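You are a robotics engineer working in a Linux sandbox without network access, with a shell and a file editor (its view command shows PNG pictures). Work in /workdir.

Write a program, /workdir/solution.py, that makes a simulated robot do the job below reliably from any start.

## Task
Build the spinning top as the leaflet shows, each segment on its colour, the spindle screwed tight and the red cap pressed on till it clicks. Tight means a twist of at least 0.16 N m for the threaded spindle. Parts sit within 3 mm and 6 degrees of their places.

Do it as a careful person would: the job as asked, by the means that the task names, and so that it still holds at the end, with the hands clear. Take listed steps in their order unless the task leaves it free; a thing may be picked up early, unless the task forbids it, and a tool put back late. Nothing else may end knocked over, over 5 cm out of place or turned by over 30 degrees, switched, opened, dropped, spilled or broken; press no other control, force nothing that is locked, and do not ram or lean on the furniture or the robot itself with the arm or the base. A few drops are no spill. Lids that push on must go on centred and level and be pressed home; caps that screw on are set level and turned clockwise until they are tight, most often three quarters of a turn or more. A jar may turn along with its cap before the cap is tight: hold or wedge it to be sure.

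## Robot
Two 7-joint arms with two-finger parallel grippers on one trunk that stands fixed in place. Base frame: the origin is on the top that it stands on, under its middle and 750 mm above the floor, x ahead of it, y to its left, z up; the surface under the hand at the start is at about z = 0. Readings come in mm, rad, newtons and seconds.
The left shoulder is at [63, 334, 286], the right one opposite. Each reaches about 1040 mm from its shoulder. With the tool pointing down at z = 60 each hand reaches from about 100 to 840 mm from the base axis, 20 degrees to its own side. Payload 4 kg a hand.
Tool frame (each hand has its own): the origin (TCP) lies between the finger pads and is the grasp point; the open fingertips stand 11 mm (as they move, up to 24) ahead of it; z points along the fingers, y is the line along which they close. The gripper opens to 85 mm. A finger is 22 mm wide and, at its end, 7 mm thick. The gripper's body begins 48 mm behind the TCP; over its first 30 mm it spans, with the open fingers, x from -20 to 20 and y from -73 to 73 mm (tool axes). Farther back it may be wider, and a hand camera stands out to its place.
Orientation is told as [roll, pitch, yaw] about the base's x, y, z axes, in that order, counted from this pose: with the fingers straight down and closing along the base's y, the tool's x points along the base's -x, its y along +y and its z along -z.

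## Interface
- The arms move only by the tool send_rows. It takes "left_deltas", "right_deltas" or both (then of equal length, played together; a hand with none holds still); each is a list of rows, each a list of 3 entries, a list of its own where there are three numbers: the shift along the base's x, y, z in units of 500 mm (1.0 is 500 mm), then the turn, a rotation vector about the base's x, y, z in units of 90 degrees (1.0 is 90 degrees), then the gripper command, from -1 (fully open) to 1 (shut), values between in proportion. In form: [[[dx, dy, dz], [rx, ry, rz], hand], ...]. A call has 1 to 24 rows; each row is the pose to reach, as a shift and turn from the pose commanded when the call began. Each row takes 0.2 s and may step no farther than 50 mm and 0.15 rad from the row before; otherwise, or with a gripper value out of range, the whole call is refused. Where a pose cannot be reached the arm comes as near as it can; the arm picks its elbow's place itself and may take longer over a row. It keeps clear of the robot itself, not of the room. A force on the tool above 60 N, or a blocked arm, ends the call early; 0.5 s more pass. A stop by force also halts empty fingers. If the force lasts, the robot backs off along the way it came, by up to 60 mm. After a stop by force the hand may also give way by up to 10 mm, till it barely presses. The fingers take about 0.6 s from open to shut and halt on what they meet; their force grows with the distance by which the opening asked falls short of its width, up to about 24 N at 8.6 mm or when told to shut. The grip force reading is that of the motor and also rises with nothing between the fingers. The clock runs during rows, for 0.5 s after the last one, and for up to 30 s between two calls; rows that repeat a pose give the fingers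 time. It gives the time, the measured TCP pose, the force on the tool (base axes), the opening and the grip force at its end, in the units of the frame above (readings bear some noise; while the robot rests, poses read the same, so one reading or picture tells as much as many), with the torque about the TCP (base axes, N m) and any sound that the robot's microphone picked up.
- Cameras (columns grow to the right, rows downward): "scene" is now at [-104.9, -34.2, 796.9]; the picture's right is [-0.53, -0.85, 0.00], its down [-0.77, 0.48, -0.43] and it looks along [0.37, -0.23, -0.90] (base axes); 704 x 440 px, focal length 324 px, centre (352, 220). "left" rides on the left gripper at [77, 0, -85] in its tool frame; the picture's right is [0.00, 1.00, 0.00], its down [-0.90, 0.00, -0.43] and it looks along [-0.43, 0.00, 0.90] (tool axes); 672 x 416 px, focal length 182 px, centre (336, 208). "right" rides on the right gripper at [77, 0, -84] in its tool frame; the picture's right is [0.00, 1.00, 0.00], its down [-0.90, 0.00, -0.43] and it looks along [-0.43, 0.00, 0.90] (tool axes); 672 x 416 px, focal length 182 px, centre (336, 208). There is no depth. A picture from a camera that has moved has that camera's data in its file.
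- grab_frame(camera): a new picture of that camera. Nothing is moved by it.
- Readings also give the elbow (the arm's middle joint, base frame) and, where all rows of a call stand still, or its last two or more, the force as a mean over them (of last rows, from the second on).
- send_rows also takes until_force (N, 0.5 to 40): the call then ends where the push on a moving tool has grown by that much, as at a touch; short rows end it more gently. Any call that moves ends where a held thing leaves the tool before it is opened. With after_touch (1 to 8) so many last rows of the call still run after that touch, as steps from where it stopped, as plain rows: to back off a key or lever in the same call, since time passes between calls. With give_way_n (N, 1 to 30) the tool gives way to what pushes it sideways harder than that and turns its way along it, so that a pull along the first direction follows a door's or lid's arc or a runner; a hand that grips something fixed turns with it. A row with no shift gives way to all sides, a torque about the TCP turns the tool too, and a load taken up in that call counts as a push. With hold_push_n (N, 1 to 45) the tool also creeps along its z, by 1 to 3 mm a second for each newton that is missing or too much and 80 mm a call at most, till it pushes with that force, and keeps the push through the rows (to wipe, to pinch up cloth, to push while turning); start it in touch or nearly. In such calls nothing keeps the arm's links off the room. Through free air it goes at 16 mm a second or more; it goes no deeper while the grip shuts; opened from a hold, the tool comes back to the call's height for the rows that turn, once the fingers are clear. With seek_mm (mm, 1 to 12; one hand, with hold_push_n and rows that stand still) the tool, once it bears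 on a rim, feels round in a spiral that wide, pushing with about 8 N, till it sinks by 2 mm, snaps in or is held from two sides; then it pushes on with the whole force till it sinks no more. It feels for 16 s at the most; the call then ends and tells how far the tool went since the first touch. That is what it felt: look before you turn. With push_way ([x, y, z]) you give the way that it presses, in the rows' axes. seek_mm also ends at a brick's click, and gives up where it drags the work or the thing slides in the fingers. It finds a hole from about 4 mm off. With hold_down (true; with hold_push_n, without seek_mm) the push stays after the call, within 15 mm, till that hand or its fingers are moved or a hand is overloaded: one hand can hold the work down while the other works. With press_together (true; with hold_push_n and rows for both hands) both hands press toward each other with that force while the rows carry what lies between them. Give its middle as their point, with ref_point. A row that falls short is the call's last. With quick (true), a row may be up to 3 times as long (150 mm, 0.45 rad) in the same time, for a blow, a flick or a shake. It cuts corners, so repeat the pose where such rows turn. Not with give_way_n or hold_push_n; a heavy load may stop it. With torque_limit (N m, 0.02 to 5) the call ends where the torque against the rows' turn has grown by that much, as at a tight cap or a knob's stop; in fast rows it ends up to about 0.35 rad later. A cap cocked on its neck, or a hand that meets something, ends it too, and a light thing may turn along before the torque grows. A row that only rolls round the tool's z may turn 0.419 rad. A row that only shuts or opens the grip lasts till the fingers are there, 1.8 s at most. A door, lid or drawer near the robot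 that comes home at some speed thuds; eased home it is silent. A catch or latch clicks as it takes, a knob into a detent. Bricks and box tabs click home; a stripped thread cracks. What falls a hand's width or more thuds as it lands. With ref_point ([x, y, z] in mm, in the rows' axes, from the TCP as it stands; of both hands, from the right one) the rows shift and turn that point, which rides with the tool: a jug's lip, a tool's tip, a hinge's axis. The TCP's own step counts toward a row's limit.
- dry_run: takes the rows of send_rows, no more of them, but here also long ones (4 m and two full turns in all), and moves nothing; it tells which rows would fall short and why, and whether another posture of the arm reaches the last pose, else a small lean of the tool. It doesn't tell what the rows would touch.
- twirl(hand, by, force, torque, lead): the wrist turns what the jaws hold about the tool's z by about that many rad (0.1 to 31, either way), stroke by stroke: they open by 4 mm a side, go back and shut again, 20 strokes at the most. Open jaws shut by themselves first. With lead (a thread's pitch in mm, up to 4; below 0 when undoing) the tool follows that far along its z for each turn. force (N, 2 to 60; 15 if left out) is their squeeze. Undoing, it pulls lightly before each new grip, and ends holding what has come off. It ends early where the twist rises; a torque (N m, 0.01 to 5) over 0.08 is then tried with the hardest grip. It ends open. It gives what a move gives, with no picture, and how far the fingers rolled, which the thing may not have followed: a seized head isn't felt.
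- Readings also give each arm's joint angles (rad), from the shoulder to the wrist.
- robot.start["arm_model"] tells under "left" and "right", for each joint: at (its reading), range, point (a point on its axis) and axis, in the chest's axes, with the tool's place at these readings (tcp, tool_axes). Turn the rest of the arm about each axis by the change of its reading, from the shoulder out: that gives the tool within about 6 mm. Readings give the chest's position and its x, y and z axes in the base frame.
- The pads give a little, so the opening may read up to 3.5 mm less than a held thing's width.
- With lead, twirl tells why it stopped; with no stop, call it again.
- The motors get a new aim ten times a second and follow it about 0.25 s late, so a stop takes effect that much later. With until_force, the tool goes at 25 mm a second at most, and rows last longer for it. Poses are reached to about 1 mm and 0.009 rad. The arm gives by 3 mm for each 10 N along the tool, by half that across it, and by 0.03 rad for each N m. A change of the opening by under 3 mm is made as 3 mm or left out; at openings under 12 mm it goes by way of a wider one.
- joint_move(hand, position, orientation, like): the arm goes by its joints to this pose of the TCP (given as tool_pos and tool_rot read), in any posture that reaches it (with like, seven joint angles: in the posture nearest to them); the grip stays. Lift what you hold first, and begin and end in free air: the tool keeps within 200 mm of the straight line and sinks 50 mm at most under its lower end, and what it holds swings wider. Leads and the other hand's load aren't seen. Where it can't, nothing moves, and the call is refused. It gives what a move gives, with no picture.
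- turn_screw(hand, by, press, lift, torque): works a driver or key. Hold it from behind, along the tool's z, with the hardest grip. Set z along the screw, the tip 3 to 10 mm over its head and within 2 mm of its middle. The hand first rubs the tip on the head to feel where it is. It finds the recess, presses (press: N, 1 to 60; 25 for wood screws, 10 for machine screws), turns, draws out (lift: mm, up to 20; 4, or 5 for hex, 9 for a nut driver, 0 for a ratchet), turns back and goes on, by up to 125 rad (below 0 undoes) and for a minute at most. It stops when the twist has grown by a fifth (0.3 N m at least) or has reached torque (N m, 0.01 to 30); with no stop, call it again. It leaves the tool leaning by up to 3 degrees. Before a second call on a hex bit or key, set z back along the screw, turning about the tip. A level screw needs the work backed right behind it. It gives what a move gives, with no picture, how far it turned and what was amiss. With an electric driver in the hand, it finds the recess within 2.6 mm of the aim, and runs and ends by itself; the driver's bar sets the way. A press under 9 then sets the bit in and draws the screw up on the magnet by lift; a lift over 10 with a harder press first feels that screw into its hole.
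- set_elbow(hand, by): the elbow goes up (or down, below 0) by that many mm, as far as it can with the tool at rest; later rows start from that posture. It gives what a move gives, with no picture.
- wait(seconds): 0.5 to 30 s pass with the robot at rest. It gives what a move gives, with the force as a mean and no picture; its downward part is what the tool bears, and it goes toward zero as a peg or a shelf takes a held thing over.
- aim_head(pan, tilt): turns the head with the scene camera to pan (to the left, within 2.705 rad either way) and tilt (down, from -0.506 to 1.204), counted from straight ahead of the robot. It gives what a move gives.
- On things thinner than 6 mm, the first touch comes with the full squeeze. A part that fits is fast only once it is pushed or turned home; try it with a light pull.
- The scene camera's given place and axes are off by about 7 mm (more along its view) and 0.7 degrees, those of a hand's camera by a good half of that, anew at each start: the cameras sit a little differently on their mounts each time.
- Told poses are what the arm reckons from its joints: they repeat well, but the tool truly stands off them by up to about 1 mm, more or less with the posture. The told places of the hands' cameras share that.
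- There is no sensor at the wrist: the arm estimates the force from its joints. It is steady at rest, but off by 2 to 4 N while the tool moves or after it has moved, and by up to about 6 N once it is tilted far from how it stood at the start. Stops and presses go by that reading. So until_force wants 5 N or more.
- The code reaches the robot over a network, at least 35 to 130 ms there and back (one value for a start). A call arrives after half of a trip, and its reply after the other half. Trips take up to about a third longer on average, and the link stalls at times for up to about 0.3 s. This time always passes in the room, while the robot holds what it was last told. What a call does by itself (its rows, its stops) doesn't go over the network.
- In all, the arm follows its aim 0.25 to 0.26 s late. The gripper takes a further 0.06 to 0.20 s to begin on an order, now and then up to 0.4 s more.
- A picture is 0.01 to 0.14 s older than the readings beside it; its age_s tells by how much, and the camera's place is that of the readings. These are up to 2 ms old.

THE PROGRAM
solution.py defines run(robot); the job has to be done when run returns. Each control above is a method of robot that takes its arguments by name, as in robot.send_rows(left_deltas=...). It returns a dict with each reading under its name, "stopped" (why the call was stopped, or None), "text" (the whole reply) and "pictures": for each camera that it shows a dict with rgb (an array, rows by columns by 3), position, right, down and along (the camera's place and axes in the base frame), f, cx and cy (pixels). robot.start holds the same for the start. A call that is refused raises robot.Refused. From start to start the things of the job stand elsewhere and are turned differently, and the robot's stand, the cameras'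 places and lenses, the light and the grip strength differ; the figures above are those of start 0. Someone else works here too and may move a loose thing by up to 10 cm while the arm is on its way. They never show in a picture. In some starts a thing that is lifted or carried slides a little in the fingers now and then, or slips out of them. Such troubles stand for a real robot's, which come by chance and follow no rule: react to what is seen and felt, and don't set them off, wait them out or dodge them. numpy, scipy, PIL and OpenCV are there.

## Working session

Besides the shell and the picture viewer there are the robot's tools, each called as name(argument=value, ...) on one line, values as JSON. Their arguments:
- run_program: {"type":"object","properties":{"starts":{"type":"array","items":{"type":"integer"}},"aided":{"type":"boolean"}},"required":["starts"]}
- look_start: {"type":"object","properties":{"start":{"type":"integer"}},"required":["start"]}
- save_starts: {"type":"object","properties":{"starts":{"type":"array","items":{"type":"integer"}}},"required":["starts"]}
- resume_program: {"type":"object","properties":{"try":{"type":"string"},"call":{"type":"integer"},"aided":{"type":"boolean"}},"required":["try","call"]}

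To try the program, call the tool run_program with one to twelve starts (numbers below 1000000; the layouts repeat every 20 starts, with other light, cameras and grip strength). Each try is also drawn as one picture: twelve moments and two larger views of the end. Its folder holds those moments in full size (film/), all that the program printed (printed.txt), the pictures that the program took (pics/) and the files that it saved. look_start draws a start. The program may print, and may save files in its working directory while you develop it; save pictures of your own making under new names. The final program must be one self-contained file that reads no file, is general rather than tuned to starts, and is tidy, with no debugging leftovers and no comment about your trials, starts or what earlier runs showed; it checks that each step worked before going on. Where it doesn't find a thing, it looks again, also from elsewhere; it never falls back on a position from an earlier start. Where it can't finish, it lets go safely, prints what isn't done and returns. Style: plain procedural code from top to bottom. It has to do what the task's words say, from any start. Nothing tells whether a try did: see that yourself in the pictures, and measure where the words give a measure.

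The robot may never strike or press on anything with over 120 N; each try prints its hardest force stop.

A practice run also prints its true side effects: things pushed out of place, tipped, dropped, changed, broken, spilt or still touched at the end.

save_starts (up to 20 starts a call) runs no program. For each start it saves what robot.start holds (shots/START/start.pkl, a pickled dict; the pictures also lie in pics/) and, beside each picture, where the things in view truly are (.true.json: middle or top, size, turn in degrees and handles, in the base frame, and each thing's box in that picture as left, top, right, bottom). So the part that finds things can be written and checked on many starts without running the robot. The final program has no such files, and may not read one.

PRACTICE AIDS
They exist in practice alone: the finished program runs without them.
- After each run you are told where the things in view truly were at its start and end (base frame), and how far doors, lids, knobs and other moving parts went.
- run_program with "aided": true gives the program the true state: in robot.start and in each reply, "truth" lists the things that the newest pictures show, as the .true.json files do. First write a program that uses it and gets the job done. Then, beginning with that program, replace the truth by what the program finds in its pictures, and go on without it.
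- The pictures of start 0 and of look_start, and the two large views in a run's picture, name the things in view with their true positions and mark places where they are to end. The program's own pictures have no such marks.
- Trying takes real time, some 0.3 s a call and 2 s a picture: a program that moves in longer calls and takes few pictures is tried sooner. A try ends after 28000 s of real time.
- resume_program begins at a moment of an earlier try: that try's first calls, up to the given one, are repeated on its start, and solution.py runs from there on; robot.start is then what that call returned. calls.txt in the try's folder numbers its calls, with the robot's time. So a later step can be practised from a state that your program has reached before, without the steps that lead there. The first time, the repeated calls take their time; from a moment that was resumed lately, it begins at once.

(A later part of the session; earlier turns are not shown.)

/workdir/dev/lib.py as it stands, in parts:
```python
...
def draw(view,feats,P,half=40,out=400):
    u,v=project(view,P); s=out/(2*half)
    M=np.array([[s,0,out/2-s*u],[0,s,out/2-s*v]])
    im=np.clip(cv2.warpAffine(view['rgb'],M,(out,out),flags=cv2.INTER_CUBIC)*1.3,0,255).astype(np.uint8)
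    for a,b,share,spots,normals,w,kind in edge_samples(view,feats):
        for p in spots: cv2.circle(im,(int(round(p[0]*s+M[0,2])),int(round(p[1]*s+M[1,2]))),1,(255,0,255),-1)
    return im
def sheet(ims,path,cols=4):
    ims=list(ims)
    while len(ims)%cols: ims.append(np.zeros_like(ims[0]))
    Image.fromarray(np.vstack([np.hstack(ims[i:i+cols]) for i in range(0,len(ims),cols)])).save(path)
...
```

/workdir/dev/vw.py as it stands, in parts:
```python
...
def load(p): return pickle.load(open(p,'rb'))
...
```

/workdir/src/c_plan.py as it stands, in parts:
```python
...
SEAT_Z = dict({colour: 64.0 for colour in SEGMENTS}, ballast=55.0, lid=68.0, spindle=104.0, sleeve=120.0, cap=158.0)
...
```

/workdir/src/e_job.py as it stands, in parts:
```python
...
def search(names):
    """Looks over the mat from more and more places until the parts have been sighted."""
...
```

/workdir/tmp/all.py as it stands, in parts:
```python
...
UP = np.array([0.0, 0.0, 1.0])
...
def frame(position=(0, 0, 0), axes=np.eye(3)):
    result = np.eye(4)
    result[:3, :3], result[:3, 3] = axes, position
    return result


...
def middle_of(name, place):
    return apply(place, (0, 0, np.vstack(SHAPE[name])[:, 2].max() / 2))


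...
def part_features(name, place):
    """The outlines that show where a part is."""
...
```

```bash
cd /workdir && cat runs/010_start11/printed.txt | cut -c1-420; ls runs/010_start11 | head -80
```

```text
calibrated left [ 1.22  2.06 -4.87] [-0.18  0.06 -0.06] [293.11 -89.8   -0.05] -89.9 0.96 45.1
  dry right hand would fall short: row 22, 23, 24 (row 22: joint 6, 7 at its end (1 is at the shoulder); short by 6.0 mm and 1.99 rad; another posture of the arm reaches the last pose) [290.   -90.1  160.5   -0.52  -0.  ] [ 270.1  -537.    380.     -3.92    0.  ] [-0.108, 0.941, -1.632, 2.063, 0.979, 1.335, 0.719]
  dry right hand would fall short: row 22, 23, 24 (row 22: joint 6, 7 at its end (1 is at the shoulder); short by 6.0 mm and 2.025 rad; another posture of the arm reaches the last pose) [290.   -90.1  160.5   -0.52  -0.  ] [ 270.1  -537.    380.     -3.92    0.  ] [-0.108, 0.941, -1.632, 2.063, 0.979, 1.335, 0.719]
  dry right hand would fall short: row 22, 23, 24 (row 22: joint 6, 7 at its end (1 is at the shoulder); short by 9.0 mm and 2.007 rad; another posture of the arm reaches the last pose) [290.   -90.1  160.5   -0.52  -0.  ] [ 270.1  -537.    380.     -3.92    0.  ] [-0.108, 0.941, -1.632, 2.063, 0.979, 1.335, 0.719]
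  dry right hand would fall short: row 22, 23, 24 (row 22: joint 6, 7 at its end (1 is at the shoulder); short by 6.0 mm and 1.99 rad; another posture of the arm reaches the last pose) [290.   -90.1  160.5   -0.52  -0.  ] [ 270.1  -537.    380.     -3.92    0.  ] [-0.108, 0.941, -1.632, 2.063, 0.979, 1.335, 0.719]
  dry right hand would fall short: row 22, 23, 24 (row 22: joint 6, 7 at its end (1 is at the shoulder); short by 6.0 mm and 2.025 rad; another posture of the arm reaches the last pose) [290.   -90.1  160.5   -0.52  -0.  ] [ 270.1  -537.    380.     -3.92    0.  ] [-0.108, 0.941, -1.632, 2.063, 0.979, 1.335, 0.719]
  no travel right [290.   -90.1  160.5   -0.52  -0.  ] [ 270.1  -537.    380.      2.37    0.  ] (array([ 43.27, 148.94]), array([[ 0.82,  0.27,  0.  ,  2.09,  0.  ,  0.79,  1.8 ],
       [-0.78, -0.06,  0.  ,  1.68,  0.  ,  1.52,  0.  ]]))
calibrated right [ 0.03  1.21 -8.14] [-0.44  0.29  0.1 ] [291.95 -89.66  -0.08] -90.26 0.97 67.8
search ('ballast', 'red', 'yellow', 'blue', 'lid', 'spindle', 'sleeve', 'cap') {'lid': [48.0, -181.0], 'ballast': [388.0, -21.0], 'blue': [310.0, 61.0], 'red': [200.0, 291.0], 'yellow': [216.0, 131.0], 'sleeve': [309.0, -280.0], 'cap': [394.0, -121.0], 'spindle': [368.0, -310.0]}
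plan ballast right 195 0 fit [388.23, -21.4, 34.4, 3.35, 0.0]
  measure ballast [([387.28, -20.73, 0.0], 3, 0, 0.99)] 79.5
  measure ballast [([387.32, -20.74, 0.0], 6, 0, 0.97)] 81.2
  gripped 18.9 20.7 [-0.22  0.24  0.   -6.28 -0.  ] [-1.3 -0.1  1.1]
  held [ 2.24  0.38 34.57] [179.5   0.   15.1] 0.81
  hold 18.9 [ 0.    0.01 -0.29] [0. 0. 0.] 0.53 90.4
  hold 18.9 [ 0.48  0.03 -0.27] [0.  1.1 0.2] 0.55 90.4
  body shift [-0.08  0.22] 0.04 0.87 [0.037, 0.431, -1.005, 2.068, 0.475, 0.883, -0.525]
  over [ 0.42  0.99 69.22] 93.0
  down [292.97 -89.47  55.04] [-0.8  1.3  1.6] True 98.7
  after [-0.22  0.13  1.7 ] 0.86
plan red right 180 0 fit [200.11, 290.11, 34.0, 2.26, 0.0]
  measure red [([199.08, 290.69, 0.0], -56, 0, 1.0)] 115.6
  measure red [([198.9, 291.2, 0.0], -56, 0, 1.0)] 117.4
  gripped 12.2 21.5 [ 0.3  -0.2   0.5  -6.28  0.  ] [-1.3  0.7  1.1]
  held [ 1.31  0.26 34.82] [179.8   0.    0.2] 1.0
  hold 12.2 [0.   0.02 0.26] [0. 0. 0.] 0.87 126.8
  hold 12.2 [-0.71  0.04  1.49] [0.  0.7 0. ] 0.85 126.8
  body shift [0.26 0.16] 0.04 1.0 [-1.48, -0.56, -1.763, 2.103, -0.656, 1.031, -1.504]
  over [-0.04  0.22 20.56] 129.4
  down [ 292.   -115.14   63.28] [-0.8  0.3  2.1] True 131.9
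  after [-0.02  0.21  2.24] 0.86
  dry right hand would fall short: row 17, 18, 19, 20, 21, 22, 23, 24 (row 17: the arm would meet the robot's body; short by 6.0 mm and 0.96 rad; another posture of the arm reaches the last pose) [ 269.8  -536.9   379.6    -3.92    0.  ] [215.8  131.7   34.     0.21   0.  ] [-1.068, -0.042, -0.264, 1.665, -0.016, 1.515, 0.03]
  dry right hand would fall short: row 17, 18, 19, 20, 21, 22, 23, 24 (row 17: joint 6, 7 at its end (1 is at the shoulder); short by 4.0 mm and 0.436 rad; another posture of the arm reaches the last pose) [ 269.8  -536.9   379.6    -3.92    0.  ] [215.8  131.7   34.     0.21   0.  ] [-1.068, -0.042, -0.264, 1.665, -0.016, 1.515, 0.03]
  dry right hand would fall short: row 17, 18, 19, 20, 21, 22, 23, 24 (row 17: joint 6, 7 at its end (1 is at the shoulder); short by 5.0 mm and 0.559 rad; another posture of the arm reaches the last pose) [ 269.8  -536.9   379.6    -3.92    0.  ] [215.8  131.7   34.     0.21   0.  ] [-1.068, -0.042, -0.264, 1.665, -0.016, 1.515, 0.03]
  dry right hand would fall short: row 17, 18, 19, 20, 21, 22, 23, 24 (row 17: the arm would meet the robot's body; short by 6.0 mm and 0.96 rad; another posture of the arm reaches the last pose) [ 269.8  -536.9   379.6    -3.92    0.  ] [215.8  131.7   34.     0.21   0.  ] [-1.068, -0.042, -0.264, 1.665, -0.016, 1.515, 0.03]
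  dry right hand would fall short: row 17, 18, 19, 20, 21, 22, 23, 24 (row 17: joint 6, 7 at its end (1 is at the shoulder); short by 4.0 mm and 0.436 rad; another posture of the arm reaches the last pose) [ 269.8  -536.9   379.6    -3.92    0.  ] [215.8  131.7   34.     0.21   0.  ] [-1.068, -0.042, -0.264, 1.665, -0.016, 1.515, 0.03]
  no travel right [ 269.8  -536.9   379.6    -3.92    0.  ] [215.8  131.7  104.     0.21   0.  ] (array([140.44,  59.08]), array([[-0.78, -0.06,  0.  ,  1.68, -0.  ,  1.51,  0.  ],
       [ 1.25,  0.65,  0.  ,  1.64, -0.  ,  0.85,  2.1 ]]))
  dry right hand would fall short: row 17, 18, 19, 20, 21, 22, 23, 24 (row 17: the arm would meet the robot's body; short by 4.0 mm and 0.75 rad; another posture of the arm reaches the last pose) [ 269.8  -536.9   379.6    -3.92    0.  ] [215.8  131.7   34.     0.51   0.  ] [-1.068, -0.042, -0.264, 1.665, -0.016, 1.515, 0.03]
  dry right hand would fall short: row 17, 18, 19, 21, 22, 23, 24 (row 17: joint 6, 7 at its end (1 is at the shoulder); short by 2.0 mm and 0.209 rad; another posture of the arm reaches the last pose) [ 269.8  -536.9   379.6    -3.92    0.  ] [215.8  131.7   34.     0.51   0.  ] [-1.068, -0.042, -0.264, 1.665, -0.016, 1.515, 0.03]
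  dry right hand would fall short: row 16, 17, 18, 19, 20, 21, 22, 23, 24 (row 16: joint 6, 7 at its end (1 is at the shoulder); short by 4.0 mm and 0.471 rad; another posture of the arm reaches the last pose) [ 269.8  -536.9   379.6    -3.92    0.  ] [215.8  131.7   34.     0.51   0.  ] [-1.068, -0.042, -0.264, 1.665, -0.016, 1.515, 0.03]
  dry right hand would fall short: row 17, 18, 19, 20, 21, 22, 23, 24 (row 17: the arm would meet the robot's body; short by 4.0 mm and 0.75 rad; another posture of the arm reaches the last pose) [ 269.8  -536.9   379.6    -3.92    0.  ] [215.8  131.7   34.     0.51   0.  ] [-1.068, -0.042, -0.264, 1.665, -0.016, 1.515, 0.03]
  dry right hand would fall short: row 17, 18, 19, 21, 22, 23, 24 (row 17: joint 6, 7 at its end (1 is at the shoulder); short by 3.0 mm and 0.209 rad; another posture of the arm reaches the last pose) [ 269.8  -536.9   379.6    -3.92    0.  ] [215.8  131.7   34.     0.51   0.  ] [-1.068, -0.042, -0.264, 1.665, -0.016, 1.515, 0.03]
  no travel right [ 269.8  -536.9   379.6    -3.92    0.  ] [215.8  131.7  104.     0.51   0.  ] (array([140.44,  59.08]), array([[-0.78, -0.06,  0.  ,  1.68, -0.  ,  1.51,  0.  ],
       [ 1.25,  0.65,  0.  ,  1.64, -0.  ,  0.85,  2.4 ]]))
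  dry right hand would fall short: row 19, 20, 21, 22, 23, 24 (row 19: the arm would meet the robot's body; short by 7.0 mm and 1.012 rad; another posture of the arm reaches the last pose) [ 269.8  -536.9   379.6    -3.92    0.  ] [215.8  131.7   34.    -0.09   0.  ] [-1.068, -0.042, -0.264, 1.665, -0.016, 1.515, 0.03]
  dry right hand would fall short: row 19, 20, 21, 22, 23, 24 (row 19: joint 6, 7 at its end (1 is at the shoulder); short by 6.0 mm and 0.524 rad; another posture of the arm reaches the last pose) [ 269.8  -536.9   379.6    -3.92    0.  ] [215.8  131.7   34.    -0.09   0.  ] [-1.068, -0.042, -0.264, 1.665, -0.016, 1.515, 0.03]
  dry right hand would fall short: row 19, 20, 21, 22, 23, 24 (row 19: the arm would meet the robot's body; short by 7.0 mm and 0.908 rad; another posture of the arm reaches the last pose) [ 269.8  -536.9   379.6    -3.92    0.  ] [215.8  131.7   34.    -0.09   0.  ] [-1.068, -0.042, -0.264, 1.665, -0.016, 1.515, 0.03]
  dry right hand would fall short: row 19, 20, 21, 22, 23, 24 (row 19: the arm would meet the robot's body; short by 7.0 mm and 1.012 rad; another posture of the arm reaches the last pose) [ 269.8  -536.9   379.6    -3.92    0.  ] [215.8  131.7   34.    -0.09   0.  ] [-1.068, -0.042, -0.264, 1.665, -0.016, 1.515, 0.03]
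  dry right hand would fall short: row 19, 20, 21, 22, 23, 24 (row 19: joint 6, 7 at its end (1 is at the shoulder); short by 6.0 mm and 0.524 rad; another posture of the arm reaches the last pose) [ 269.8  -536.9   379.6    -3.92    0.  ] [215.8  131.7   34.    -0.09   0.  ] [-1.068, -0.042, -0.264, 1.665, -0.016, 1.515, 0.03]
  no travel right [ 269.8  -536.9   379.6    -3.92    0.  ] [215.8  131.7  104.    -0.09   0.  ] (array([140.44,  59.08]), array([[-0.78, -0.06,  0.  ,  1.68, -0.  ,  1.51,  0.  ],
       [ 1.25,  0.65,  0.  ,  1.64, -0.  ,  0.85,  1.8 ]]))
plan yellow right -17 0 fit [215.8, 131.7, 34.0, -3.23, 0.0]
  measure yellow [([215.22, 132.28, 0.0], -168, 0, 0.9)] 150.9
  measure yellow [([213.79, 132.16, 0.0], -166, 0, 0.8)] 152.6
  gripped 12.2 21.3 [-0.09  0.04  0.3  -0.   -0.  ] [-1.6  0.6  1.8]
  held [ 1.94  0.27 34.29] [180.   -0.1 163.2] 0.81
  hold 12.2 [ 0.   -0.16  0.72] [0.  0.  0.2] 0.67 166.0
  hold 12.2 [-1.35 -0.18  0.63] [ 0.  -4.8 -0.5] 0.75 166.0
  body shift [-0.01  0.16] 0.01 0.97 [-2.073, -0.337, -2.686, 1.995, -0.197, 0.848, 2.864]
  over [ 0.35  0.17 19.79] 168.9
  down [314.99 -76.72  63.91] [-0.8 -0.7  2.9] False 171.1
  after [-0.05  0.05  2.7 ] 0.82
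  dry right hand would fall short: row 18, 19, 20, 21, 22, 23, 24 (row 18: joint 6, 7 at its end (1 is at the shoulder); short by 12.0 mm and 2.234 rad; another posture of the arm reaches the last pose) [316.6  -76.8  170.7    0.23  -0.  ] [ 270.1  -537.    380.     -3.92    0.  ] [-2.059, -0.326, -2.667, 1.984, -0.197, 0.869, 2.868]
  dry right hand would fall short: row 18 (row 18: joint 1, 7 at its end (1 is at the shoulder); short by 19.0 mm and 3.875 rad; another posture of the arm reaches the last pose) [316.6  -76.8  170.7    0.23  -0.  ] [ 270.1  -537.    380.     -3.92    0.  ] [-2.059, -0.326, -2.667, 1.984, -0.197, 0.869, 2.868]
  dry right hand would fall short: row 18, 19, 20, 21, 22, 23, 24 (row 18: joint 7 at its end (1 is at the shoulder); short by 27.0 mm and 3.526 rad; another posture of the arm reaches the last pose) [316.6  -76.8  170.7    0.23  -0.  ] [ 270.1  -537.    380.     -3.92    0.  ] [-2.059, -0.326, -2.667, 1.984, -0.197, 0.869, 2.868]
  dry right hand would fall short: row 18, 19, 20, 21, 22, 23, 24 (row 18: joint 6, 7 at its end (1 is at the shoulder); short by 12.0 mm and 2.234 rad; another posture of the arm reaches the last pose) [316.6  -76.8  170.7    0.23  -0.  ] [ 270.1  -537.    380.     -3.92    0.  ] [-2.059, -0.326, -2.667, 1.984, -0.197, 0.869, 2.868]
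  dry right hand would fall short: row 18 (row 18: joint 1, 7 at its end (1 is at the shoulder); short by 19.0 mm and 3.875 rad; another posture of the arm reaches the last pose) [316.6  -76.8  170.7    0.23  -0.  ] [ 270.1  -537.    380.     -3.92    0.  ] [-2.059, -0.326, -2.667, 1.984, -0.197, 0.869, 2.868]
  no travel right [316.6  -76.8  170.7    0.23  -0.  ] [ 270.1  -537.    380.      2.37    0.  ] (array([ 30.84, 140.13]), array([[ 0.79,  0.3 ,  0.  ,  1.99,  0.  ,  0.85,  2.57],
       [-0.78, -0.06,  0.  ,  1.68,  0.  ,  1.52,  0.  ]]))
plan blue left 0 0 fit [310.17, 60.06, 34.0, -3.33, 0.0]
  measure blue [([310.29, 60.41, 0.0], -189, 0, 1.0)] 191.0
  measure blue [([310.09, 60.27, 0.0], -189, 0, 1.0)] 192.8
  gripped 12.2 20.7 [-0.39 -0.27  0.   -0.    0.  ] [-0.2  0.6 -0.3]
  held [-0.86  0.69 33.48] [-179.7    0.2  179.9] 0.96
  hold 12.2 [ 0.   -0.04  0.16] [0. 0. 0.] 0.87 202.6
  hold 12.2 [-0.87 -0.07  1.58] [0.  0.7 0. ] 0.86 202.6
  body shift [0.03 0.15] -0.01 0.95 [0.67, 0.588, -0.639, 1.679, 0.4, 1.002, -0.923]
  over [-0.07  0.02 19.17] 205.3
  down [269.98 -76.93  64.13] [-0.9  0.6  1.7] True 207.6
  after [ 0.03 -0.03  2.59] 0.88
  dry left hand would fall short: row 18, 19, 20, 21, 22, 23, 24 (row 18: the arm would meet the robot's body; short by 5.0 mm and 0.785 rad; another posture of the arm reaches the last pose) [345.2  399.7  380.4   -2.91  -0.  ] [  48.13 -180.9    47.11    5.6     0.  ] [-0.319, -0.047, -0.072, 1.669, -0.002, 1.518, 0.019]
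  dry left hand would fall short: row 18, 19, 20, 21, 22, 23, 24 (row 18: the arm would meet the robot's body; short by 6.0 mm and 0.698 rad; another posture of the arm reaches the last pose) [345.2  399.7  380.4   -2.91  -0.  ] [  48.13 -180.9    47.11    5.6     0.  ] [-0.319, -0.047, -0.072, 1.669, -0.002, 1.518, 0.019]
  dry left hand would fall short: row 17, 18, 19, 20, 21, 22, 23, 24 (row 17: the arm would meet the robot's body; short by 5.0 mm and 0.646 rad; another posture of the arm reaches the last pose) [345.2  399.7  380.4   -2.91  -0.  ] [  48.13 -180.9    47.11    5.6     0.  ] [-0.319, -0.047, -0.072, 1.669, -0.002, 1.518, 0.019]
  dry left hand would fall short: row 18, 19, 20, 21, 22, 23, 24 (row 18: the arm would meet the robot's body; short by 5.0 mm and 0.785 rad; another posture of the arm reaches the last pose) [345.2  399.7  380.4   -2.91  -0.  ] [  48.13 -180.9    47.11    5.6     0.  ] [-0.319, -0.047, -0.072, 1.669, -0.002, 1.518, 0.019]
  dry left hand would fall short: row 18, 19, 20, 21, 22, 23, 24 (row 18: the arm would meet the robot's body; short by 6.0 mm and 0.698 rad; another posture of the arm reaches the last pose) [345.2  399.7  380.4   -2.91  -0.  ] [  48.13 -180.9    47.11    5.6     0.  ] [-0.319, -0.047, -0.072, 1.669, -0.002, 1.518, 0.019]
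  no travel left [345.2  399.7  380.4   -2.91  -0.  ] [  48.13 -180.9   117.11    5.6     0.  ] (array([79.59, 33.38]), array([[-0.23, -0.06,  0.  ,  1.68,  0.  ,  1.52,  0.  ],
       [ 1.6 ,  0.68,  0.  ,  1.54, -0.  ,  0.93,  2.22]]))
plan lid left 180 0 fit [48.13, -180.9, 47.11, 3.51, 0.0]
  measure lid [([47.92, -179.68, 0.0], 22, 0, 0.91)] 225.2
  measure lid [([47.95, -179.48, 0.0], 20, 0, 1.0)] 226.6
  gripped 25.3 20.6 [-0.25  0.08  0.19 -6.28 -0.  ] [-0.5  0.5  0.7]
  held [-1.07  0.54 47.03] [179.9  -0.1  -1. ] 0.75
  hold 25.3 [0.   0.08 2.01] [0. 0. 0.] 0.37 238.1
  hold 25.3 [0.6  0.19 1.12] [ 0.  -0.   0.4] 0.37 238.1
  over [ 0.16  0.15 56.12] 239.8
  down [292.38 -89.46  67.97] [-1.9  1.4  4.4] False 244.4
  after [-0.1  -0.02 -0.47] 0.67
plan spindle right 180 -30 stand [370.62, -351.27, 28.71, 1.61, -0.52]
  measure spindle [([367.24, -309.21, 15.64], -84, 100, 0.95)] 265.9
  measure spindle [([367.29, -309.59, 15.64], -84, 100, 0.88)] 267.3
  gripped 9.9 20.8 [ 0.12  0.3   0.39 -6.29 -0.  ] [ 0.9 -0.2  1.4]
< truncated lines 104-119 >
...87 157.29  -2.36  -0.01] (array([34.81, 13.92]), array([[-0.71,  0.59,  0.  ,  2.01, -0.01,  0.54, -2.42],
       [ 0.82,  0.28,  0.  ,  2.08, -0.  ,  0.79, -0.03]]))
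  dry right hand would fall short: row 17, 18, 19, 20, 21, 22, 23, 24 (row 17: joint 6, 7 at its end (1 is at the shoulder); short by 4.0 mm and 2.286 rad; another posture of the arm reaches the last pose) [ 364.7  -594.4    57.1     0.     -0.01] [292.23 -88.77 131.29  -2.1   -0.01] [-0.236, 0.684, 0.705, 2.009, -0.695, 0.7, -1.752]
  dry right hand would fall short: row 18, 19, 20, 21, 22, 23, 24 (row 18: joint 6, 7 at its end (1 is at the shoulder); short by 3.0 mm and 2.217 rad; another posture of the arm reaches the last pose) [ 364.7  -594.4    83.55    0.     -0.01] [292.23 -88.77 131.29  -2.1   -0.01] [-0.236, 0.684, 0.705, 2.009, -0.695, 0.7, -1.752]
  dry right hand would fall short: row 18, 19, 20, 21, 22, 23, 24 (row 18: joint 6, 7 at its end (1 is at the shoulder); short by 10.0 mm and 1.798 rad; another posture of the arm reaches the last pose) [ 364.7  -594.4    82.83    0.     -0.01] [292.23 -88.77 131.29  -2.1   -0.01] [-0.236, 0.684, 0.705, 2.009, -0.695, 0.7, -1.752]
  dry right hand would fall short: row 18, 19, 20, 21, 22, 23, 24 (row 18: joint 6, 7 at its end (1 is at the shoulder); short by 10.0 mm and 2.042 rad; another posture of the arm reaches the last pose) [ 364.7  -594.4    82.83    0.     -0.01] [292.23 -88.77 131.29  -2.1   -0.01] [-0.236, 0.684, 0.705, 2.009, -0.695, 0.7, -1.752]
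  dry right hand would fall short: row 18, 19, 20, 21, 22, 23, 24 (row 18: joint 6, 7 at its end (1 is at the shoulder); short by 3.0 mm and 2.217 rad; another posture of the arm reaches the last pose) [ 364.7  -594.4    82.83    0.     -0.01] [292.23 -88.77 131.29  -2.1   -0.01] [-0.236, 0.684, 0.705, 2.009, -0.695, 0.7, -1.752]
  no travel right [ 364.7  -594.4    57.1     0.     -0.01] [292.23 -88.77 157.29  -2.1   -0.01] (array([34.81, 13.92]), array([[-0.71,  0.59,  0.  ,  2.01, -0.01,  0.54, -2.42],
       [ 0.82,  0.28,  0.  ,  2.08,  0.  ,  0.79,  0.22]]))
  dry right hand would fall short: row 20, 21, 22, 23, 24 (row 20: joint 6, 7 at its end (1 is at the shoulder); short by 4.0 mm and 2.356 rad; another posture of the arm reaches the last pose) [ 364.7  -594.4    57.1     0.     -0.01] [292.64 -89.02 131.29  -2.62  -0.01] [-0.236, 0.684, 0.705, 2.009, -0.695, 0.7, -1.752]
  dry right hand would fall short: row 20, 21, 22, 23, 24 (row 20: joint 6, 7 at its end (1 is at the shoulder); short by 4.0 mm and 2.356 rad; another posture of the arm reaches the last pose) [ 364.7  -594.4    83.55    0.     -0.01] [292.64 -89.02 131.29  -2.62  -0.01] [-0.236, 0.684, 0.705, 2.009, -0.695, 0.7, -1.752]
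  dry right hand would fall short: row 20, 21, 22, 23, 24 (row 20: joint 6, 7 at its end (1 is at the shoulder); short by 12.0 mm and 2.094 rad; another posture of the arm reaches the last pose) [ 364.7  -594.4    82.83    0.     -0.01] [292.64 -89.02 131.29  -2.62  -0.01] [-0.236, 0.684, 0.705, 2.009, -0.695, 0.7, -1.752]
  dry right hand would fall short: row 20, 21, 22, 23, 24 (row 20: joint 6, 7 at its end (1 is at the shoulder); short by 13.0 mm and 2.251 rad; another posture of the arm reaches the last pose) [ 364.7  -594.4    82.83    0.     -0.01] [292.64 -89.02 131.29  -2.62  -0.01] [-0.236, 0.684, 0.705, 2.009, -0.695, 0.7, -1.752]
  dry right hand would fall short: row 20, 21, 22, 23, 24 (row 20: joint 6, 7 at its end (1 is at the shoulder); short by 4.0 mm and 2.269 rad; another posture of the arm reaches the last pose) [ 364.7  -594.4    82.83    0.     -0.01] [292.64 -89.02 131.29  -2.62  -0.01] [-0.236, 0.684, 0.705, 2.009, -0.695, 0.7, -1.752]
  no travel right [ 364.7  -594.4    57.1     0.     -0.01] [292.64 -89.02 157.29  -2.62  -0.01] (array([34.81, 13.92]), array([[-0.71,  0.59,  0.  ,  2.01, -0.01,  0.54, -2.42],
       [ 0.82,  0.28,  0.  ,  2.08, -0.  ,  0.79, -0.29]]))
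  dry right hand would fall short: row 16, 17, 18, 19, 20, 21, 22, 23, 24 (row 16: joint 6, 7 at its end (1 is at the shoulder); short by 4.0 mm and 2.321 rad; another posture of the arm reaches the last pose) [ 364.7  -594.4    57.1     0.     -0.01] [291.99 -88.73 131.29  -1.83  -0.01] [-0.236, 0.684, 0.705, 2.009, -0.695, 0.7, -1.752]
  dry right hand would fall short: row 16, 17, 18, 19, 20, 21, 22, 23, 24 (row 16: joint 6, 7 at its end (1 is at the shoulder); short by 4.0 mm and 2.321 rad; another posture of the arm reaches the last pose) [ 364.7  -594.4    83.55    0.     -0.01] [291.99 -88.73 131.29  -1.83  -0.01] [-0.236, 0.684, 0.705, 2.009, -0.695, 0.7, -1.752]
  dry right hand would fall short: row 17, 18, 19, 20, 21, 22, 23, 24 (row 17: joint 6, 7 at its end (1 is at the shoulder); short by 8.0 mm and 1.745 rad; another posture of the arm reaches the last pose) [ 364.7  -594.4    82.83    0.     -0.01] [291.99 -88.73 131.29  -1.83  -0.01] [-0.236, 0.684, 0.705, 2.009, -0.695, 0.7, -1.752]
  dry right hand would fall short: row 17, 18, 19, 20, 21, 22, 23, 24 (row 17: joint 6, 7 at its end (1 is at the shoulder); short by 10.0 mm and 2.042 rad; another posture of the arm reaches the last pose) [ 364.7  -594.4    82.83    0.     -0.01] [291.99 -88.73 131.29  -1.83  -0.01] [-0.236, 0.684, 0.705, 2.009, -0.695, 0.7, -1.752]
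  dry right hand would fall short: row 17, 18, 19, 20, 21, 22, 23, 24 (row 17: joint 6, 7 at its end (1 is at the shoulder); short by 4.0 mm and 2.234 rad; another posture of the arm reaches the last pose) [ 364.7  -594.4    82.83    0.     -0.01] [291.99 -88.73 131.29  -1.83  -0.01] [-0.236, 0.684, 0.705, 2.009, -0.695, 0.7, -1.752]
  no travel right [ 364.7  -594.4    57.1     0.     -0.01] [291.99 -88.73 157.29  -1.83  -0.01] (array([34.81, 13.92]), array([[-0.71,  0.59,  0.  ,  2.01, -0.01,  0.54, -2.42],
       [ 0.82,  0.28,  0.  ,  2.08,  0.  ,  0.78,  0.48]]))
  dry right hand would fall short: row 21, 22, 23, 24 (row 21: joint 6, 7 at its end (1 is at the shoulder); short by 6.0 mm and 2.426 rad; another posture of the arm reaches the last pose) [ 364.7  -594.4    57.1     0.     -0.01] [292.78 -89.22 131.29  -2.88  -0.01] [-0.236, 0.684, 0.705, 2.009, -0.695, 0.7, -1.752]
  dry right hand would fall short: row 21, 22, 23, 24 (row 21: joint 6, 7 at its end (1 is at the shoulder); short by 6.0 mm and 2.426 rad; another posture of the arm reaches the last pose) [ 364.7  -594.4    83.55    0.     -0.01] [292.78 -89.22 131.29  -2.88  -0.01] [-0.236, 0.684, 0.705, 2.009, -0.695, 0.7, -1.752]
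  dry right hand would fall short: row 21, 22, 23, 24 (row 21: joint 6, 7 at its end (1 is at the shoulder); short by 8.0 mm and 2.304 rad; another posture of the arm reaches the last pose) [ 364.7  -594.4    82.83    0.     -0.01] [292.78 -89.22 131.29  -2.88  -0.01] [-0.236, 0.684, 0.705, 2.009, -0.695, 0.7, -1.752]
  dry right hand would fall short: row 21, 22, 23, 24 (row 21: joint 6, 7 at its end (1 is at the shoulder); short by 8.0 mm and 2.374 rad; another posture of the arm reaches the last pose) [ 364.7  -594.4    82.83    0.     -0.01] [292.78 -89.22 131.29  -2.88  -0.01] [-0.236, 0.684, 0.705, 2.009, -0.695, 0.7, -1.752]
  dry right hand would fall short: row 21, 22, 23, 24 (row 21: joint 6, 7 at its end (1 is at the shoulder); short by 4.0 mm and 2.339 rad; another posture of the arm reaches the last pose) [ 364.7  -594.4    82.83    0.     -0.01] [292.78 -89.22 131.29  -2.88  -0.01] [-0.236, 0.684, 0.705, 2.009, -0.695, 0.7, -1.752]
  no travel right [ 364.7  -594.4    57.1     0.     -0.01] [292.78 -89.22 157.29  -2.88  -0.01] (array([34.81, 13.92]), array([[-0.71,  0.59,  0.  ,  2.01, -0.01,  0.54, -2.42],
       [ 0.81,  0.28,  0.  ,  2.08, -0.  ,  0.78, -0.55]]))
  hold 26.9 [0.   0.02 0.57] [ 0.  0. -0.] 0.74 315.6
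  hold 26.9 [-0.89  0.02  1.84] [ 0.  -0.1 -0. ] 0.88 315.6
  over [-0.24 -0.07 19.91] 317.3
  down [292.28 -90.06 110.93] [-0.3  0.8  2.2] True 319.2
  twirl None [('stopped', None), ('clock', 384.1), ('head pan, tilt', [0.002, 1.199]), ('fingers rolled', 15.184), ('strokes', 6)] [293.4  -89.9  137.2   -0.27  -0.01] [-0.7  1.2  0.4] [-0.21, -0.07, -0.06] 41.3 [1.772, 0.953, 1.698, 2.15, -0.979, 1.328, -3.061]
  twirl None [('stopped', None), ('clock', 444.0), ('head pan, tilt', [0.002, 1.199]), ('fingers rolled', 12.566), ('strokes', 5)] [293.   -89.6  136.8   -0.26  -0.01] [-0.1 -0.2  0.9] [0.11, -0.01, -0.03] 40.6 [1.773, 0.953, 1.693, 2.145, -0.972, 1.326, -3.067]
  twirl None [('stopped', None), ('clock', 513.0), ('head pan, tilt', [0.002, 1.199]), ('fingers rolled', 11.414), ('strokes', 6)] [293.3  -88.7  136.3    0.88   0.01] [-1.   0.3  0.9] [-0.04, -0.02, 0.01] 40.6 [1.637, 0.513, 1.145, 2.136, -0.599, 0.876, -2.391]
  after [ 0.14 -0.08 -0.61] 0.94
  dry left hand would fall short: row 20, 21, 22, 23, 24 (row 20: joint 7 at its end (1 is at the shoulder); short by 7.0 mm and 0.716 rad; another posture of the arm reaches the last pose) [345.6  400.1  380.    -2.91  -0.01] [ 309.44 -280.14   38.25   -0.1     0.  ] [-0.25, -0.044, -0.003, 1.669, 0.0, 1.522, 0.017]
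  dry left hand would fall short: row 20, 21, 22, 23, 24 (row 20: joint 7 at its end (1 is at the shoulder); short by 5.0 mm and 0.663 rad; another posture of the arm reaches the last pose) [345.6  400.1  380.    -2.91  -0.01] [ 309.44 -280.14   38.25   -0.1     0.  ] [-0.25, -0.044, -0.003, 1.669, 0.0, 1.522, 0.017]
  dry left hand would fall short: row 20, 21, 22, 23, 24 (row 20: joint 7 at its end (1 is at the shoulder); short by 7.0 mm and 0.733 rad; another posture of the arm reaches the last pose) [345.6  400.1  380.    -2.91  -0.01] [ 309.44 -280.14   38.25   -0.1     0.  ] [-0.25, -0.044, -0.003, 1.669, 0.0, 1.522, 0.017]
  dry left hand would fall short: row 20, 21, 22, 23, 24 (row 20: joint 7 at its end (1 is at the shoulder); short by 5.0 mm and 0.663 rad; another posture of the arm reaches the last pose) [345.6  400.1  380.    -2.91  -0.01] [ 309.44 -280.14   38.25   -0.1     0.  ] [-0.25, -0.044, -0.003, 1.669, 0.0, 1.522, 0.017]
  dry left hand would fall short: row 20, 21, 22, 23, 24 (row 20: joint 7 at its end (1 is at the shoulder); short by 5.0 mm and 0.733 rad; another posture of the arm reaches the last pose) [345.6  400.1  380.    -2.91  -0.01] [ 309.44 -280.14   38.25   -0.1     0.  ] [-0.25, -0.044, -0.003, 1.669, 0.0, 1.522, 0.017]
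  no travel left [345.6  400.1  380.    -2.91  -0.01] [ 309.44 -280.14  108.25   -0.1     0.  ] (array([78.99, 47.56]), array([[-0.23, -0.05,  0.  ,  1.68,  0.  ,  1.52,  0.  ],
       [ 1.19,  1.02,  0.  ,  0.83, -0.  ,  1.29,  2.05]]))
  dry left hand would fall short: row 22, 23, 24 (row 22: joint 7 at its end (1 is at the shoulder); short by 5.0 mm and 0.908 rad; another posture of the arm reaches the last pose) [345.6  400.1  380.    -2.91  -0.01] [ 309.44 -280.14   38.25    0.16    0.  ] [-0.25, -0.044, -0.003, 1.669, 0.0, 1.522, 0.017]
  dry left hand would fall short: row 22, 23, 24 (row 22: joint 7 at its end (1 is at the shoulder); short by 8.0 mm and 0.908 rad; another posture of the arm reaches the last pose) [345.6  400.1  380.    -2.91  -0.01] [ 309.44 -280.14   38.25    0.16    0.  ] [-0.25, -0.044, -0.003, 1.669, 0.0, 1.522, 0.017]
  dry left hand would fall short: row 22, 23, 24 (row 22: joint 7 at its end (1 is at the shoulder); short by 4.0 mm and 0.908 rad; another posture of the arm reaches the last pose) [345.6  400.1  380.    -2.91  -0.01] [ 309.44 -280.14   38.25    0.16    0.  ] [-0.25, -0.044, -0.003, 1.669, 0.0, 1.522, 0.017]
  dry left hand would fall short: row 22, 23, 24 (row 22: joint 7 at its end (1 is at the shoulder); short by 8.0 mm and 0.908 rad; another posture of the arm reaches the last pose) [345.6  400.1  380.    -2.91  -0.01] [ 309.44 -280.14   38.25    0.16    0.  ] [-0.25, -0.044, -0.003, 1.669, 0.0, 1.522, 0.017]
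  dry left hand would fall short: row 21, 22, 23, 24 (row 21: joint 7 at its end (1 is at the shoulder); short by 7.0 mm and 0.925 rad; another posture of the arm reaches the last pose) [345.6  400.1  380.    -2.91  -0.01] [ 309.44 -280.14   38.25    0.16    0.  ] [-0.25, -0.044, -0.003, 1.669, 0.0, 1.522, 0.017]
  no travel left [345.6  400.1  380.    -2.91  -0.01] [ 309.44 -280.14  108.25    0.16    0.  ] (array([78.99, 47.56]), array([[-0.23, -0.05,  0.  ,  1.68,  0.  ,  1.52,  0.  ],
       [ 1.19,  1.02,  0.  ,  0.83, -0.  ,  1.29,  1.79]]))
plan sleeve left 30 0 fit [309.44, -280.14, 38.25, 0.42, 0.0]
  measure sleeve [([308.62, -279.6, 0.0], 3, 0, 0.89), ([299.93, -285.03, 11.0], 27, 90, 0.37)] 539.3
  measure sleeve [([308.32, -279.85, 0.0], 3, 0, 0.84), ([333.73, -268.07, 11.0], -152, 90, 0.34)] 540.6
  gripped 21.8 20.2 [-0.42  0.45 -0.15 -0.    0.  ] [ 0.  -0.1  1. ]
  held [-1.13  0.62 38.3 ] [-179.8    0.1 -150.1] 1.0
  hold 21.8 [0.   0.05 0.01] [ 0.  0. -0.] 0.9 555.4
  hold 21.8 [-0.12  0.11  0.23] [ 0.  -0.4 -0.1] 0.86 555.4
  over [ 0.26  0.04 58.75] 557.8
  down [292.48 -89.37 119.6 ] [-2.3  0.5  5. ] False 562.6
  after [ 0.09  0.04 -1.05] 0.48
plan cap right 135 0 fit [394.34, -120.5, 27.02, 2.36, 0.0]
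  measure cap [([393.88, -121.06, 0.0], 0, 0, 0.91), ([399.76, -114.8, 12.8], -119, 90, 0.56)] 577.8
  measure cap [([393.45, -121.11, 0.0], 6, 0, 0.77), ([387.44, -127.57, 12.8], 32, 90, 0.44)] 579.1
  gripped 25.9 20.4 [ 0.45 -0.39 -0.02 -6.29  0.  ] [-0.4  0.1  0.4]
  held [ 1.08  0.19 27.23] [180.   -0.1 -45.2] 0.84
  hold 25.9 [ 0.    0.04 -0.1 ] [0. 0. 0.] 0.75 587.8
  hold 25.9 [-0.06  0.06 -0.1 ] [ 0.  -0.8  0.1] 0.78 587.8
  over [-0.08  0.41 19.95] 588.6
  down [292.75 -89.24 161.87] [1.3 0.  2.5] False 590.4
  press 15.0 [293.41 -89.56 157.57] [ 0.1 -2.  13.4] [('stopped', None), ('clock', 593.0), ('head pan, tilt', [0.002, 1.199]), ('heard', 'snap')]
  press 25.0 [293.85 -88.53 135.08] [ 1.9 -2.1 14.9] [('stopped', None), ('clock', 595.6), ('head pan, tilt', [0.002, 1.199])]
  press 35.0 [294.32 -88.15 115.98] [-1.5 -5.  34.1] [('stopped', None), ('clock', 598.1), ('head pan, tilt', [0.002, 1.199])]
  after [-0.01 -0.08  3.04] 0.72
left to do: []
calls.txt
film
film.png
k01_ballast_measure.pkl
k02_ballast_measure.pkl
k03_ballast_grip.pkl
k04_ballast_hold.pkl
k05_ballast_after.pkl
k06_red_measure.pkl
k07_red_measure.pkl
k08_red_grip.pkl
k09_red_hold.pkl
k10_red_after.pkl
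k11_yellow_measure.pkl
k12_yellow_measure.pkl
k13_yellow_grip.pkl
k14_yellow_hold.pkl
k15_yellow_after.pkl
k16_blue_measure.pkl
k17_blue_measure.pkl
k18_blue_grip.pkl
k19_blue_hold.pkl
k20_blue_after.pkl
k21_lid_measure.pkl
k22_lid_measure.pkl
k23_lid_grip.pkl
k24_lid_hold.pkl
k25_lid_after.pkl
k26_spindle_measure.pkl
k27_spindle_measure.pkl
k28_spindle_grip.pkl
k29_spindle_hold.pkl
k30_spindle_measure.pkl
k31_spindle_measure.pkl
k32_spindle_grip.pkl
k33_spindle_hold.pkl
k34_spindle_after.pkl
k35_sleeve_measure.pkl
k36_sleeve_measure.pkl
k37_sleeve_grip.pkl
k38_sleeve_hold.pkl
k39_sleeve_after.pkl
k40_cap_measure.pkl
k41_cap_measure.pkl
k42_cap_grip.pkl
k43_cap_hold.pkl
k44_cap_after.pkl
pics
printed.txt
solution.py
```

```bash
cd /workdir && cat dev/kept.py dev/lib.py; for s in 12 14 2; do echo == $s; grep -n -E "SETBACK|measure|plan" runs/010_start$s/printed.txt | cut -c1-220 | head -60; done
```

```text
exec(open('/workdir/dev/lib.py').read())
run=sys.argv[1]; pat=sys.argv[2] if len(sys.argv)>2 else ''; half=int(sys.argv[3]) if len(sys.argv)>3 else 75; size=int(sys.argv[4]) if len(sys.argv)>4 else 300
import re
ims=[]
for f in sorted(glob.glob(glob.glob(f'runs/{run}_*')[0]+'/k*.pkl')):
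    if not re.search(pat,f.split('/')[-1]): continue
    v,n,p,b=pickle.load(open(f,'rb')); v['rgb']=v['rgb'].astype(np.float32)
    if 'after' in f and p[2,3]<1: p=frame(UP*SEAT_Z[n])@p
    im=draw(v,part_features(n,p),middle_of(n,p),half,size); cv2.putText(im,f.split('/')[-1][:-4],(4,14),0,.5,(255,255,0)); ims.append(im)
sheet(ims,'tmp/a.png',max(1,1400//size))
import sys,json,pickle,time,glob
exec(''.join(open(f'/workdir/src/{n}.py').read() for n in('a_geometry','b_vision','c_plan','d_motion')))
np.set_printoptions(precision=2,suppress=True,linewidth=200)
from PIL import Image
def draw(view,feats,P,half=40,out=400):
    u,v=project(view,P); s=out/(2*half)
    M=np.array([[s,0,out/2-s*u],[0,s,out/2-s*v]])
    im=np.clip(cv2.warpAffine(view['rgb'],M,(out,out),flags=cv2.INTER_CUBIC)*1.3,0,255).astype(np.uint8)
    for a,b,share,spots,normals,w,kind in edge_samples(view,feats):
        for p in spots: cv2.circle(im,(int(round(p[0]*s+M[0,2])),int(round(p[1]*s+M[1,2]))),1,(255,0,255),-1)
    return im
def sheet(ims,path,cols=4):
    ims=list(ims)
    while len(ims)%cols: ims.append(np.zeros_like(ims[0]))
    Image.fromarray(np.vstack([np.hstack(ims[i:i+cols]) for i in range(0,len(ims),cols)])).save(path)
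def pic_view(path,mount=np.zeros(6)):
    j=json.load(open(path.replace('.png','.json'))); rgb=np.array(Image.open(path).convert('RGB')).astype(np.float32)
    told=frame(j['position'],np.stack([j[k] for k in('right','down','along')],1))
    cam=path.split('_')[-1][:-4]
    return mounted({'rgb':rgb,'told':told,'f':j['f'],'camera':cam,'centre':np.array([j['cx'],j['cy']])-.5,'arms':[],'fingers':[]},np.array(mount,float))

def offline(s):
    d=pickle.load(open(f'/workdir/shots/{s}/start.pkl','rb')); job.clear()
    job.update({'reading':d,'arm model':d['arm_model'],'mount':{c:np.zeros(6) for c in('scene','left','right')},'body':{},'top':116})
    job['tool in camera']={h:np.linalg.inv(told_frame(d['pictures'][h]))@tool_frame(h) for h in HANDS}
    return d
== 12
18:plan ballast left 255 0 fit [371.63, 120.64, 34.4, 4.4, 0.0]
19:  measure ballast [([370.95, 121.74, 0.0], 0, 0, 1.0)] 78.6
20:  measure ballast [([371.15, 121.56, 0.0], 0, 0, 1.0)] 80.3
29:plan red left 180 0 fit [384.28, 279.84, 34.0, 4.59, 0.0]
30:  measure red [([380.38, 280.24, 0.0], 71, 0, 1.0)] 114.2
31:  measure red [] 115.9
32:SETBACK the red is not where it was seen 115.9
33:plan red right 180 0 fit [293.47, 234.37, 34.0, 4.59, 0.0]
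34:  measure red [([293.19, 236.83, 0.0], 77, 0, 0.93)] 132.7
35:  measure red [([292.79, 236.44, 0.0], 77, 0, 0.75)] 134.4
44:plan yellow left 180 0 fit [378.33, 424.83, 34.0, 1.11, 0.0]
45:  measure yellow [([372.77, 425.6, 0.0], 57, 0, 0.78)] 171.7
46:plan yellow left 180 0 fit [372.77, 425.6, 34.0, 4.13, 0.0]
47:  measure yellow [([375.15, 423.43, 0.0], 57, 0, 0.82)] 180.4
48:  measure yellow [([373.37, 422.75, 0.0], 58, 0, 0.74)] 181.9
57:  seek  stopped in row 2 (left hand): it sank and bears again, or is held from two sides; the commanded pose is now the measured one [('stopped', 'stopped in row 2 (left hand): it sank and bears again, or is held from
60:plan blue right 180 0 fit [191.47, 295.99, 34.0, 3.39, 0.0]
61:  measure blue [([189.63, 297.17, 0.0], 15, 0, 1.0)] 231.6
62:  measure blue [([189.07, 297.29, 0.0], 15, 0, 0.92)] 233.2
85:plan lid left 60 0 fit [286.06, -141.31, 47.11, 1.54, 0.0]
86:  measure lid [([286.56, -141.24, 0.0], 27, 0, 0.95)] 269.6
87:  measure lid [] 271.0
88:SETBACK the lid is not where it was seen 271.0
96:plan lid left 60 0 fit [286.06, -141.31, 47.11, 1.55, 0.0]
97:  measure lid [([286.76, -141.17, 0.0], 27, 0, 0.97)] 289.8
98:  measure lid [] 291.2
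99:SETBACK the lid is not where it was seen 291.2
107:plan lid left 60 0 fit [286.06, -141.31, 47.11, 1.55, 0.0]
108:  measure lid [([286.71, -140.96, 0.0], 27, 0, 0.91)] 309.4
109:  measure lid [] 310.8
110:SETBACK the lid is not where it was seen 310.8
118:plan lid left 60 0 fit [286.06, -141.31, 47.11, 1.55, 0.0]
119:  measure lid [([286.65, -141.1, 0.0], 28, 0, 0.93)] 328.8
120:  measure lid [] 330.9
121:SETBACK the lid is not where it was seen 330.9
129:plan lid left 60 0 fit [286.06, -141.31, 47.11, 1.56, 0.0]
130:  measure lid [([286.63, -141.05, 0.0], 27, 0, 1.0)] 348.2
131:  measure lid [] 349.6
132:SETBACK the lid is not where it was seen 349.6
== 14
18:plan ballast right 210 0 fit [315.77, 249.66, 34.4, 3.72, 0.0]
19:  measure ballast [([315.17, 250.93, 0.0], -3, 0, 1.0)] 80.6
20:  measure ballast [([315.04, 250.57, 0.0], -3, 0, 0.9)] 82.3
30:plan red right 0 0 fit [193.2, 300.4, 34.0, -3.53, 0.0]
31:  measure red [([194.44, 301.25, 0.0], -203, 0, 1.0)] 123.3
32:  measure red [([194.43, 301.29, 0.0], -203, 0, 0.96)] 125.1
41:  seek  stopped in row 2 (right hand): it sank and bears again, or is held from two sides; the commanded pose is now the measured one [('stopped', 'stopped in row 2 (right hand): it sank and bears again, or is held fr
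44:plan yellow left 180 0 fit [339.79, 454.52, 34.0, 3.59, 0.0]
45:  measure yellow [([339.34, 451.18, 0.0], 35, 0, 0.9)] 168.2
46:  measure yellow [([338.02, 450.14, 0.0], 35, 0, 0.77)] 169.8
55:plan blue right 180 0 fit [383.92, 134.66, 34.0, 3.34, 0.0]
56:  measure blue [([384.13, 135.16, 0.0], 10, 0, 1.0)] 201.4
57:  measure blue [([383.77, 135.09, 0.0], 10, 0, 0.87)] 203.2
73:plan lid right 120 0 fit [311.95, -86.44, 47.11, 2.39, 0.0]
74:  measure lid [([312.95, -81.72, 0.0], 19, 0, 1.0)] 236.4
75:  measure lid [] 237.8
76:SETBACK the lid is not where it was seen 237.8
77:plan lid right 120 0 fit [311.95, -86.44, 47.11, 2.39, 0.0]
78:  measure lid [([312.98, -81.9, 0.0], 19, 0, 0.97), ([322.08, 15.69, 0.0], 30, 0, 0.0)] 251.7
79:  measure lid [] 253.1
80:SETBACK the lid is not where it was seen 253.1
81:plan lid right 120 0 fit [311.95, -86.44, 47.11, 2.39, 0.0]
82:  measure lid [([312.79, -81.88, 0.0], 18, 0, 1.0)] 267.1
83:  measure lid [] 268.4
84:SETBACK the lid is not where it was seen 268.4
85:plan lid right 120 0 fit [311.95, -86.44, 47.11, 2.39, 0.0]
86:  measure lid [([313.13, -81.78, 0.0], 18, 0, 0.97)] 282.6
87:  measure lid [] 284.0
88:SETBACK the lid is not where it was seen 284.0
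89:plan lid right 120 0 fit [311.95, -86.44, 47.11, 2.39, 0.0]
90:  measure lid [([312.66, -81.86, 0.0], 17, 0, 1.0)] 298.0
91:  measure lid [] 299.4
92:SETBACK the lid is not where it was seen 299.4
== 2
18:plan ballast left 15 0 fit [387.05, 184.6, 34.4, 0.21, 0.0]
19:  measure ballast [([386.72, 184.72, 0.0], 0, 0, 0.75)] 82.7
20:  measure ballast [([386.84, 184.67, 0.0], -3, 0, 0.9)] 84.5
29:plan red left 180 0 fit [419.41, 284.81, 34.0, 0.86, 0.0]
30:  measure red [([420.1, 282.61, 0.0], 49, 0, 1.0)] 122.2
31:plan red left 180 0 fit [420.1, 282.61, 34.0, 3.99, 0.0]
32:  measure red [([419.71, 281.67, 0.0], 49, 0, 1.0)] 131.4
33:  measure red [([419.6, 281.59, 0.0], 49, 0, 0.8)] 133.2
42:plan yellow right -17 0 fit [185.02, 345.71, 34.0, -2.63, 0.0]
43:  measure yellow [([187.86, 351.07, 0.0], -138, 0, 0.85)] 171.6
44:  measure yellow [([186.15, 350.0, 0.0], -138, 0, 0.86)] 173.3
49:SETBACK no way to the top was found for the yellow 178.8
61:plan yellow right 180 0 fit [256.74, 275.64, 34.0, 3.34, 0.0]
62:  measure yellow [([257.55, 279.68, 0.0], 17, 0, 0.94)] 216.7
63:  measure yellow [([255.97, 278.5, 0.0], 17, 0, 0.84)] 218.5
72:  seek  stopped in row 2 (right hand): it sank and bears again, or is held from two sides; the commanded pose is now the measured one [('stopped', 'stopped in row 2 (right hand): it sank and bears again, or is held fr
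75:plan blue right 0 0 fit [67.16, 120.04, 34.0, -2.38, 0.0]
76:  measure blue [([64.53, 125.79, 0.0], -140, 0, 1.0)] 265.7
77:  measure blue [([64.2, 125.55, 0.0], -140, 0, 1.0)] 267.5
86:plan lid right 60 0 fit [340.33, -145.7, 47.11, 1.24, 0.0]
87:  measure lid [([336.44, -144.72, 0.0], 7, 0, 0.98), ([301.33, -88.7, 0.0], -29, 0, 0.0)] 303.7
88:  measure lid [([336.48, -145.04, 0.0], 5, 0, 0.56)] 305.2
97:plan spindle left 180 -30 stand [121.6, -108.79, 28.71, 3.14, -0.52]
98:  measure spindle [([73.67, -106.52, 15.64], 2, 100, 0.88)] 345.7
99:  measure spindle [] 347.1
100:SETBACK the spindle is not where it was seen 347.1
101:plan spindle left 180 -30 stand [121.64, -108.58, 28.71, 3.14, -0.52]
102:  measure spindle [([73.98, -106.2, 15.64], 1, 100, 0.89)] 365.5
103:  measure spindle [] 366.9
104:SETBACK the spindle is not where it was seen 366.9
105:plan spindle left 180 -30 stand [121.19, -108.4, 28.71, 3.14, -0.52]
106:  measure spindle [([73.91, -106.35, 15.64], 1, 100, 0.88)] 385.1
107:  measure spindle [] 386.5
108:SETBACK the spindle is not where it was seen 386.5
109:plan spindle left 180 -30 stand [121.64, -108.58, 28.71, 3.14, -0.52]
110:  measure spindle [([73.78, -106.24, 15.64], 1, 100, 0.85)] 404.6
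111:  measure spindle [] 406.0
112:SETBACK the spindle is not where it was seen 406.0
113:plan spindle left 180 -30 stand [121.64, -108.58, 28.71, 3.14, -0.52]
114:  measure spindle [([73.66, -106.32, 15.64], 2, 100, 0.83)] 424.2
115:  measure spindle [] 425.6
116:SETBACK the spindle is not where it was seen 425.6
```

```bash
cd /workdir && grep -n -i "twirl" runs/010_start11/calls.txt | cut -c1-400; head -5 runs/010_start11/calls.txt | cut -c1-300; wc -l runs/010_start11/calls.txt; grep -h -i -A3 "twirl" runs/00*/printed.txt | cut -c1-500 | head -40
```

```text
262:262 384.1 s twirl
263:263 444.0 s twirl
264:264 513.0 s twirl
1 0.8 s send_rows
2 9.0 s joint_move
3 16.8 s joint_move
4 17.9 s aim_head
5 18.0 s grab_frame
338 runs/010_start11/calls.txt
```

```bash
cd /workdir && cat > dev/kept.py <<'EOF'
exec(open('/workdir/dev/lib.py').read())
# kept.py <run glob e.g. 010_start12> <regex> half size
run=sys.argv[1]; pat=sys.argv[2] if len(sys.argv)>2 else ''; half=int(sys.argv[3]) if len(sys.argv)>3 else 75; size=int(sys.argv[4]) if len(sys.argv)>4 else 300
import re
ims=[]
for r in run.split(','):
  for f in sorted(glob.glob(f'runs/{r}/k*.pkl')):
    if not re.search(pat,f.split('/')[-1]): continue
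    v,n,p,b=pickle.load(open(f,'rb')); v['rgb']=v['rgb'].astype(np.float32)
    if 'after' in f and p[2,3]<1: p=frame(UP*SEAT_Z[n])@p
    im=draw(v,part_features(n,p),middle_of(n,p),half,size); cv2.putText(im,f.split('/')[-2][2:]+' '+f.split('/')[-1][:-4],(4,14),0,.4,(255,255,0)); ims.append(im)
print(len(ims))
sheet(ims[:40],'tmp/a.png',max(1,1400//size))
EOF
ls runs/010_start12 | grep lid | head -4; ls runs/010_start14 | grep lid | head -3; ls runs/010_start2 | grep -E "spindle|lid" | head -8
```

```text
k24_lid_measure.pkl
k25_lid_measure.pkl
k26_lid_measure.pkl
k27_lid_measure.pkl
k21_lid_measure.pkl
k22_lid_measure.pkl
k23_lid_measure.pkl
k26_lid_measure.pkl
k27_lid_measure.pkl
k28_lid_grip.pkl
k29_lid_hold.pkl
k30_lid_after.pkl
k31_spindle_measure.pkl
k32_spindle_measure.pkl
k33_spindle_measure.pkl
```

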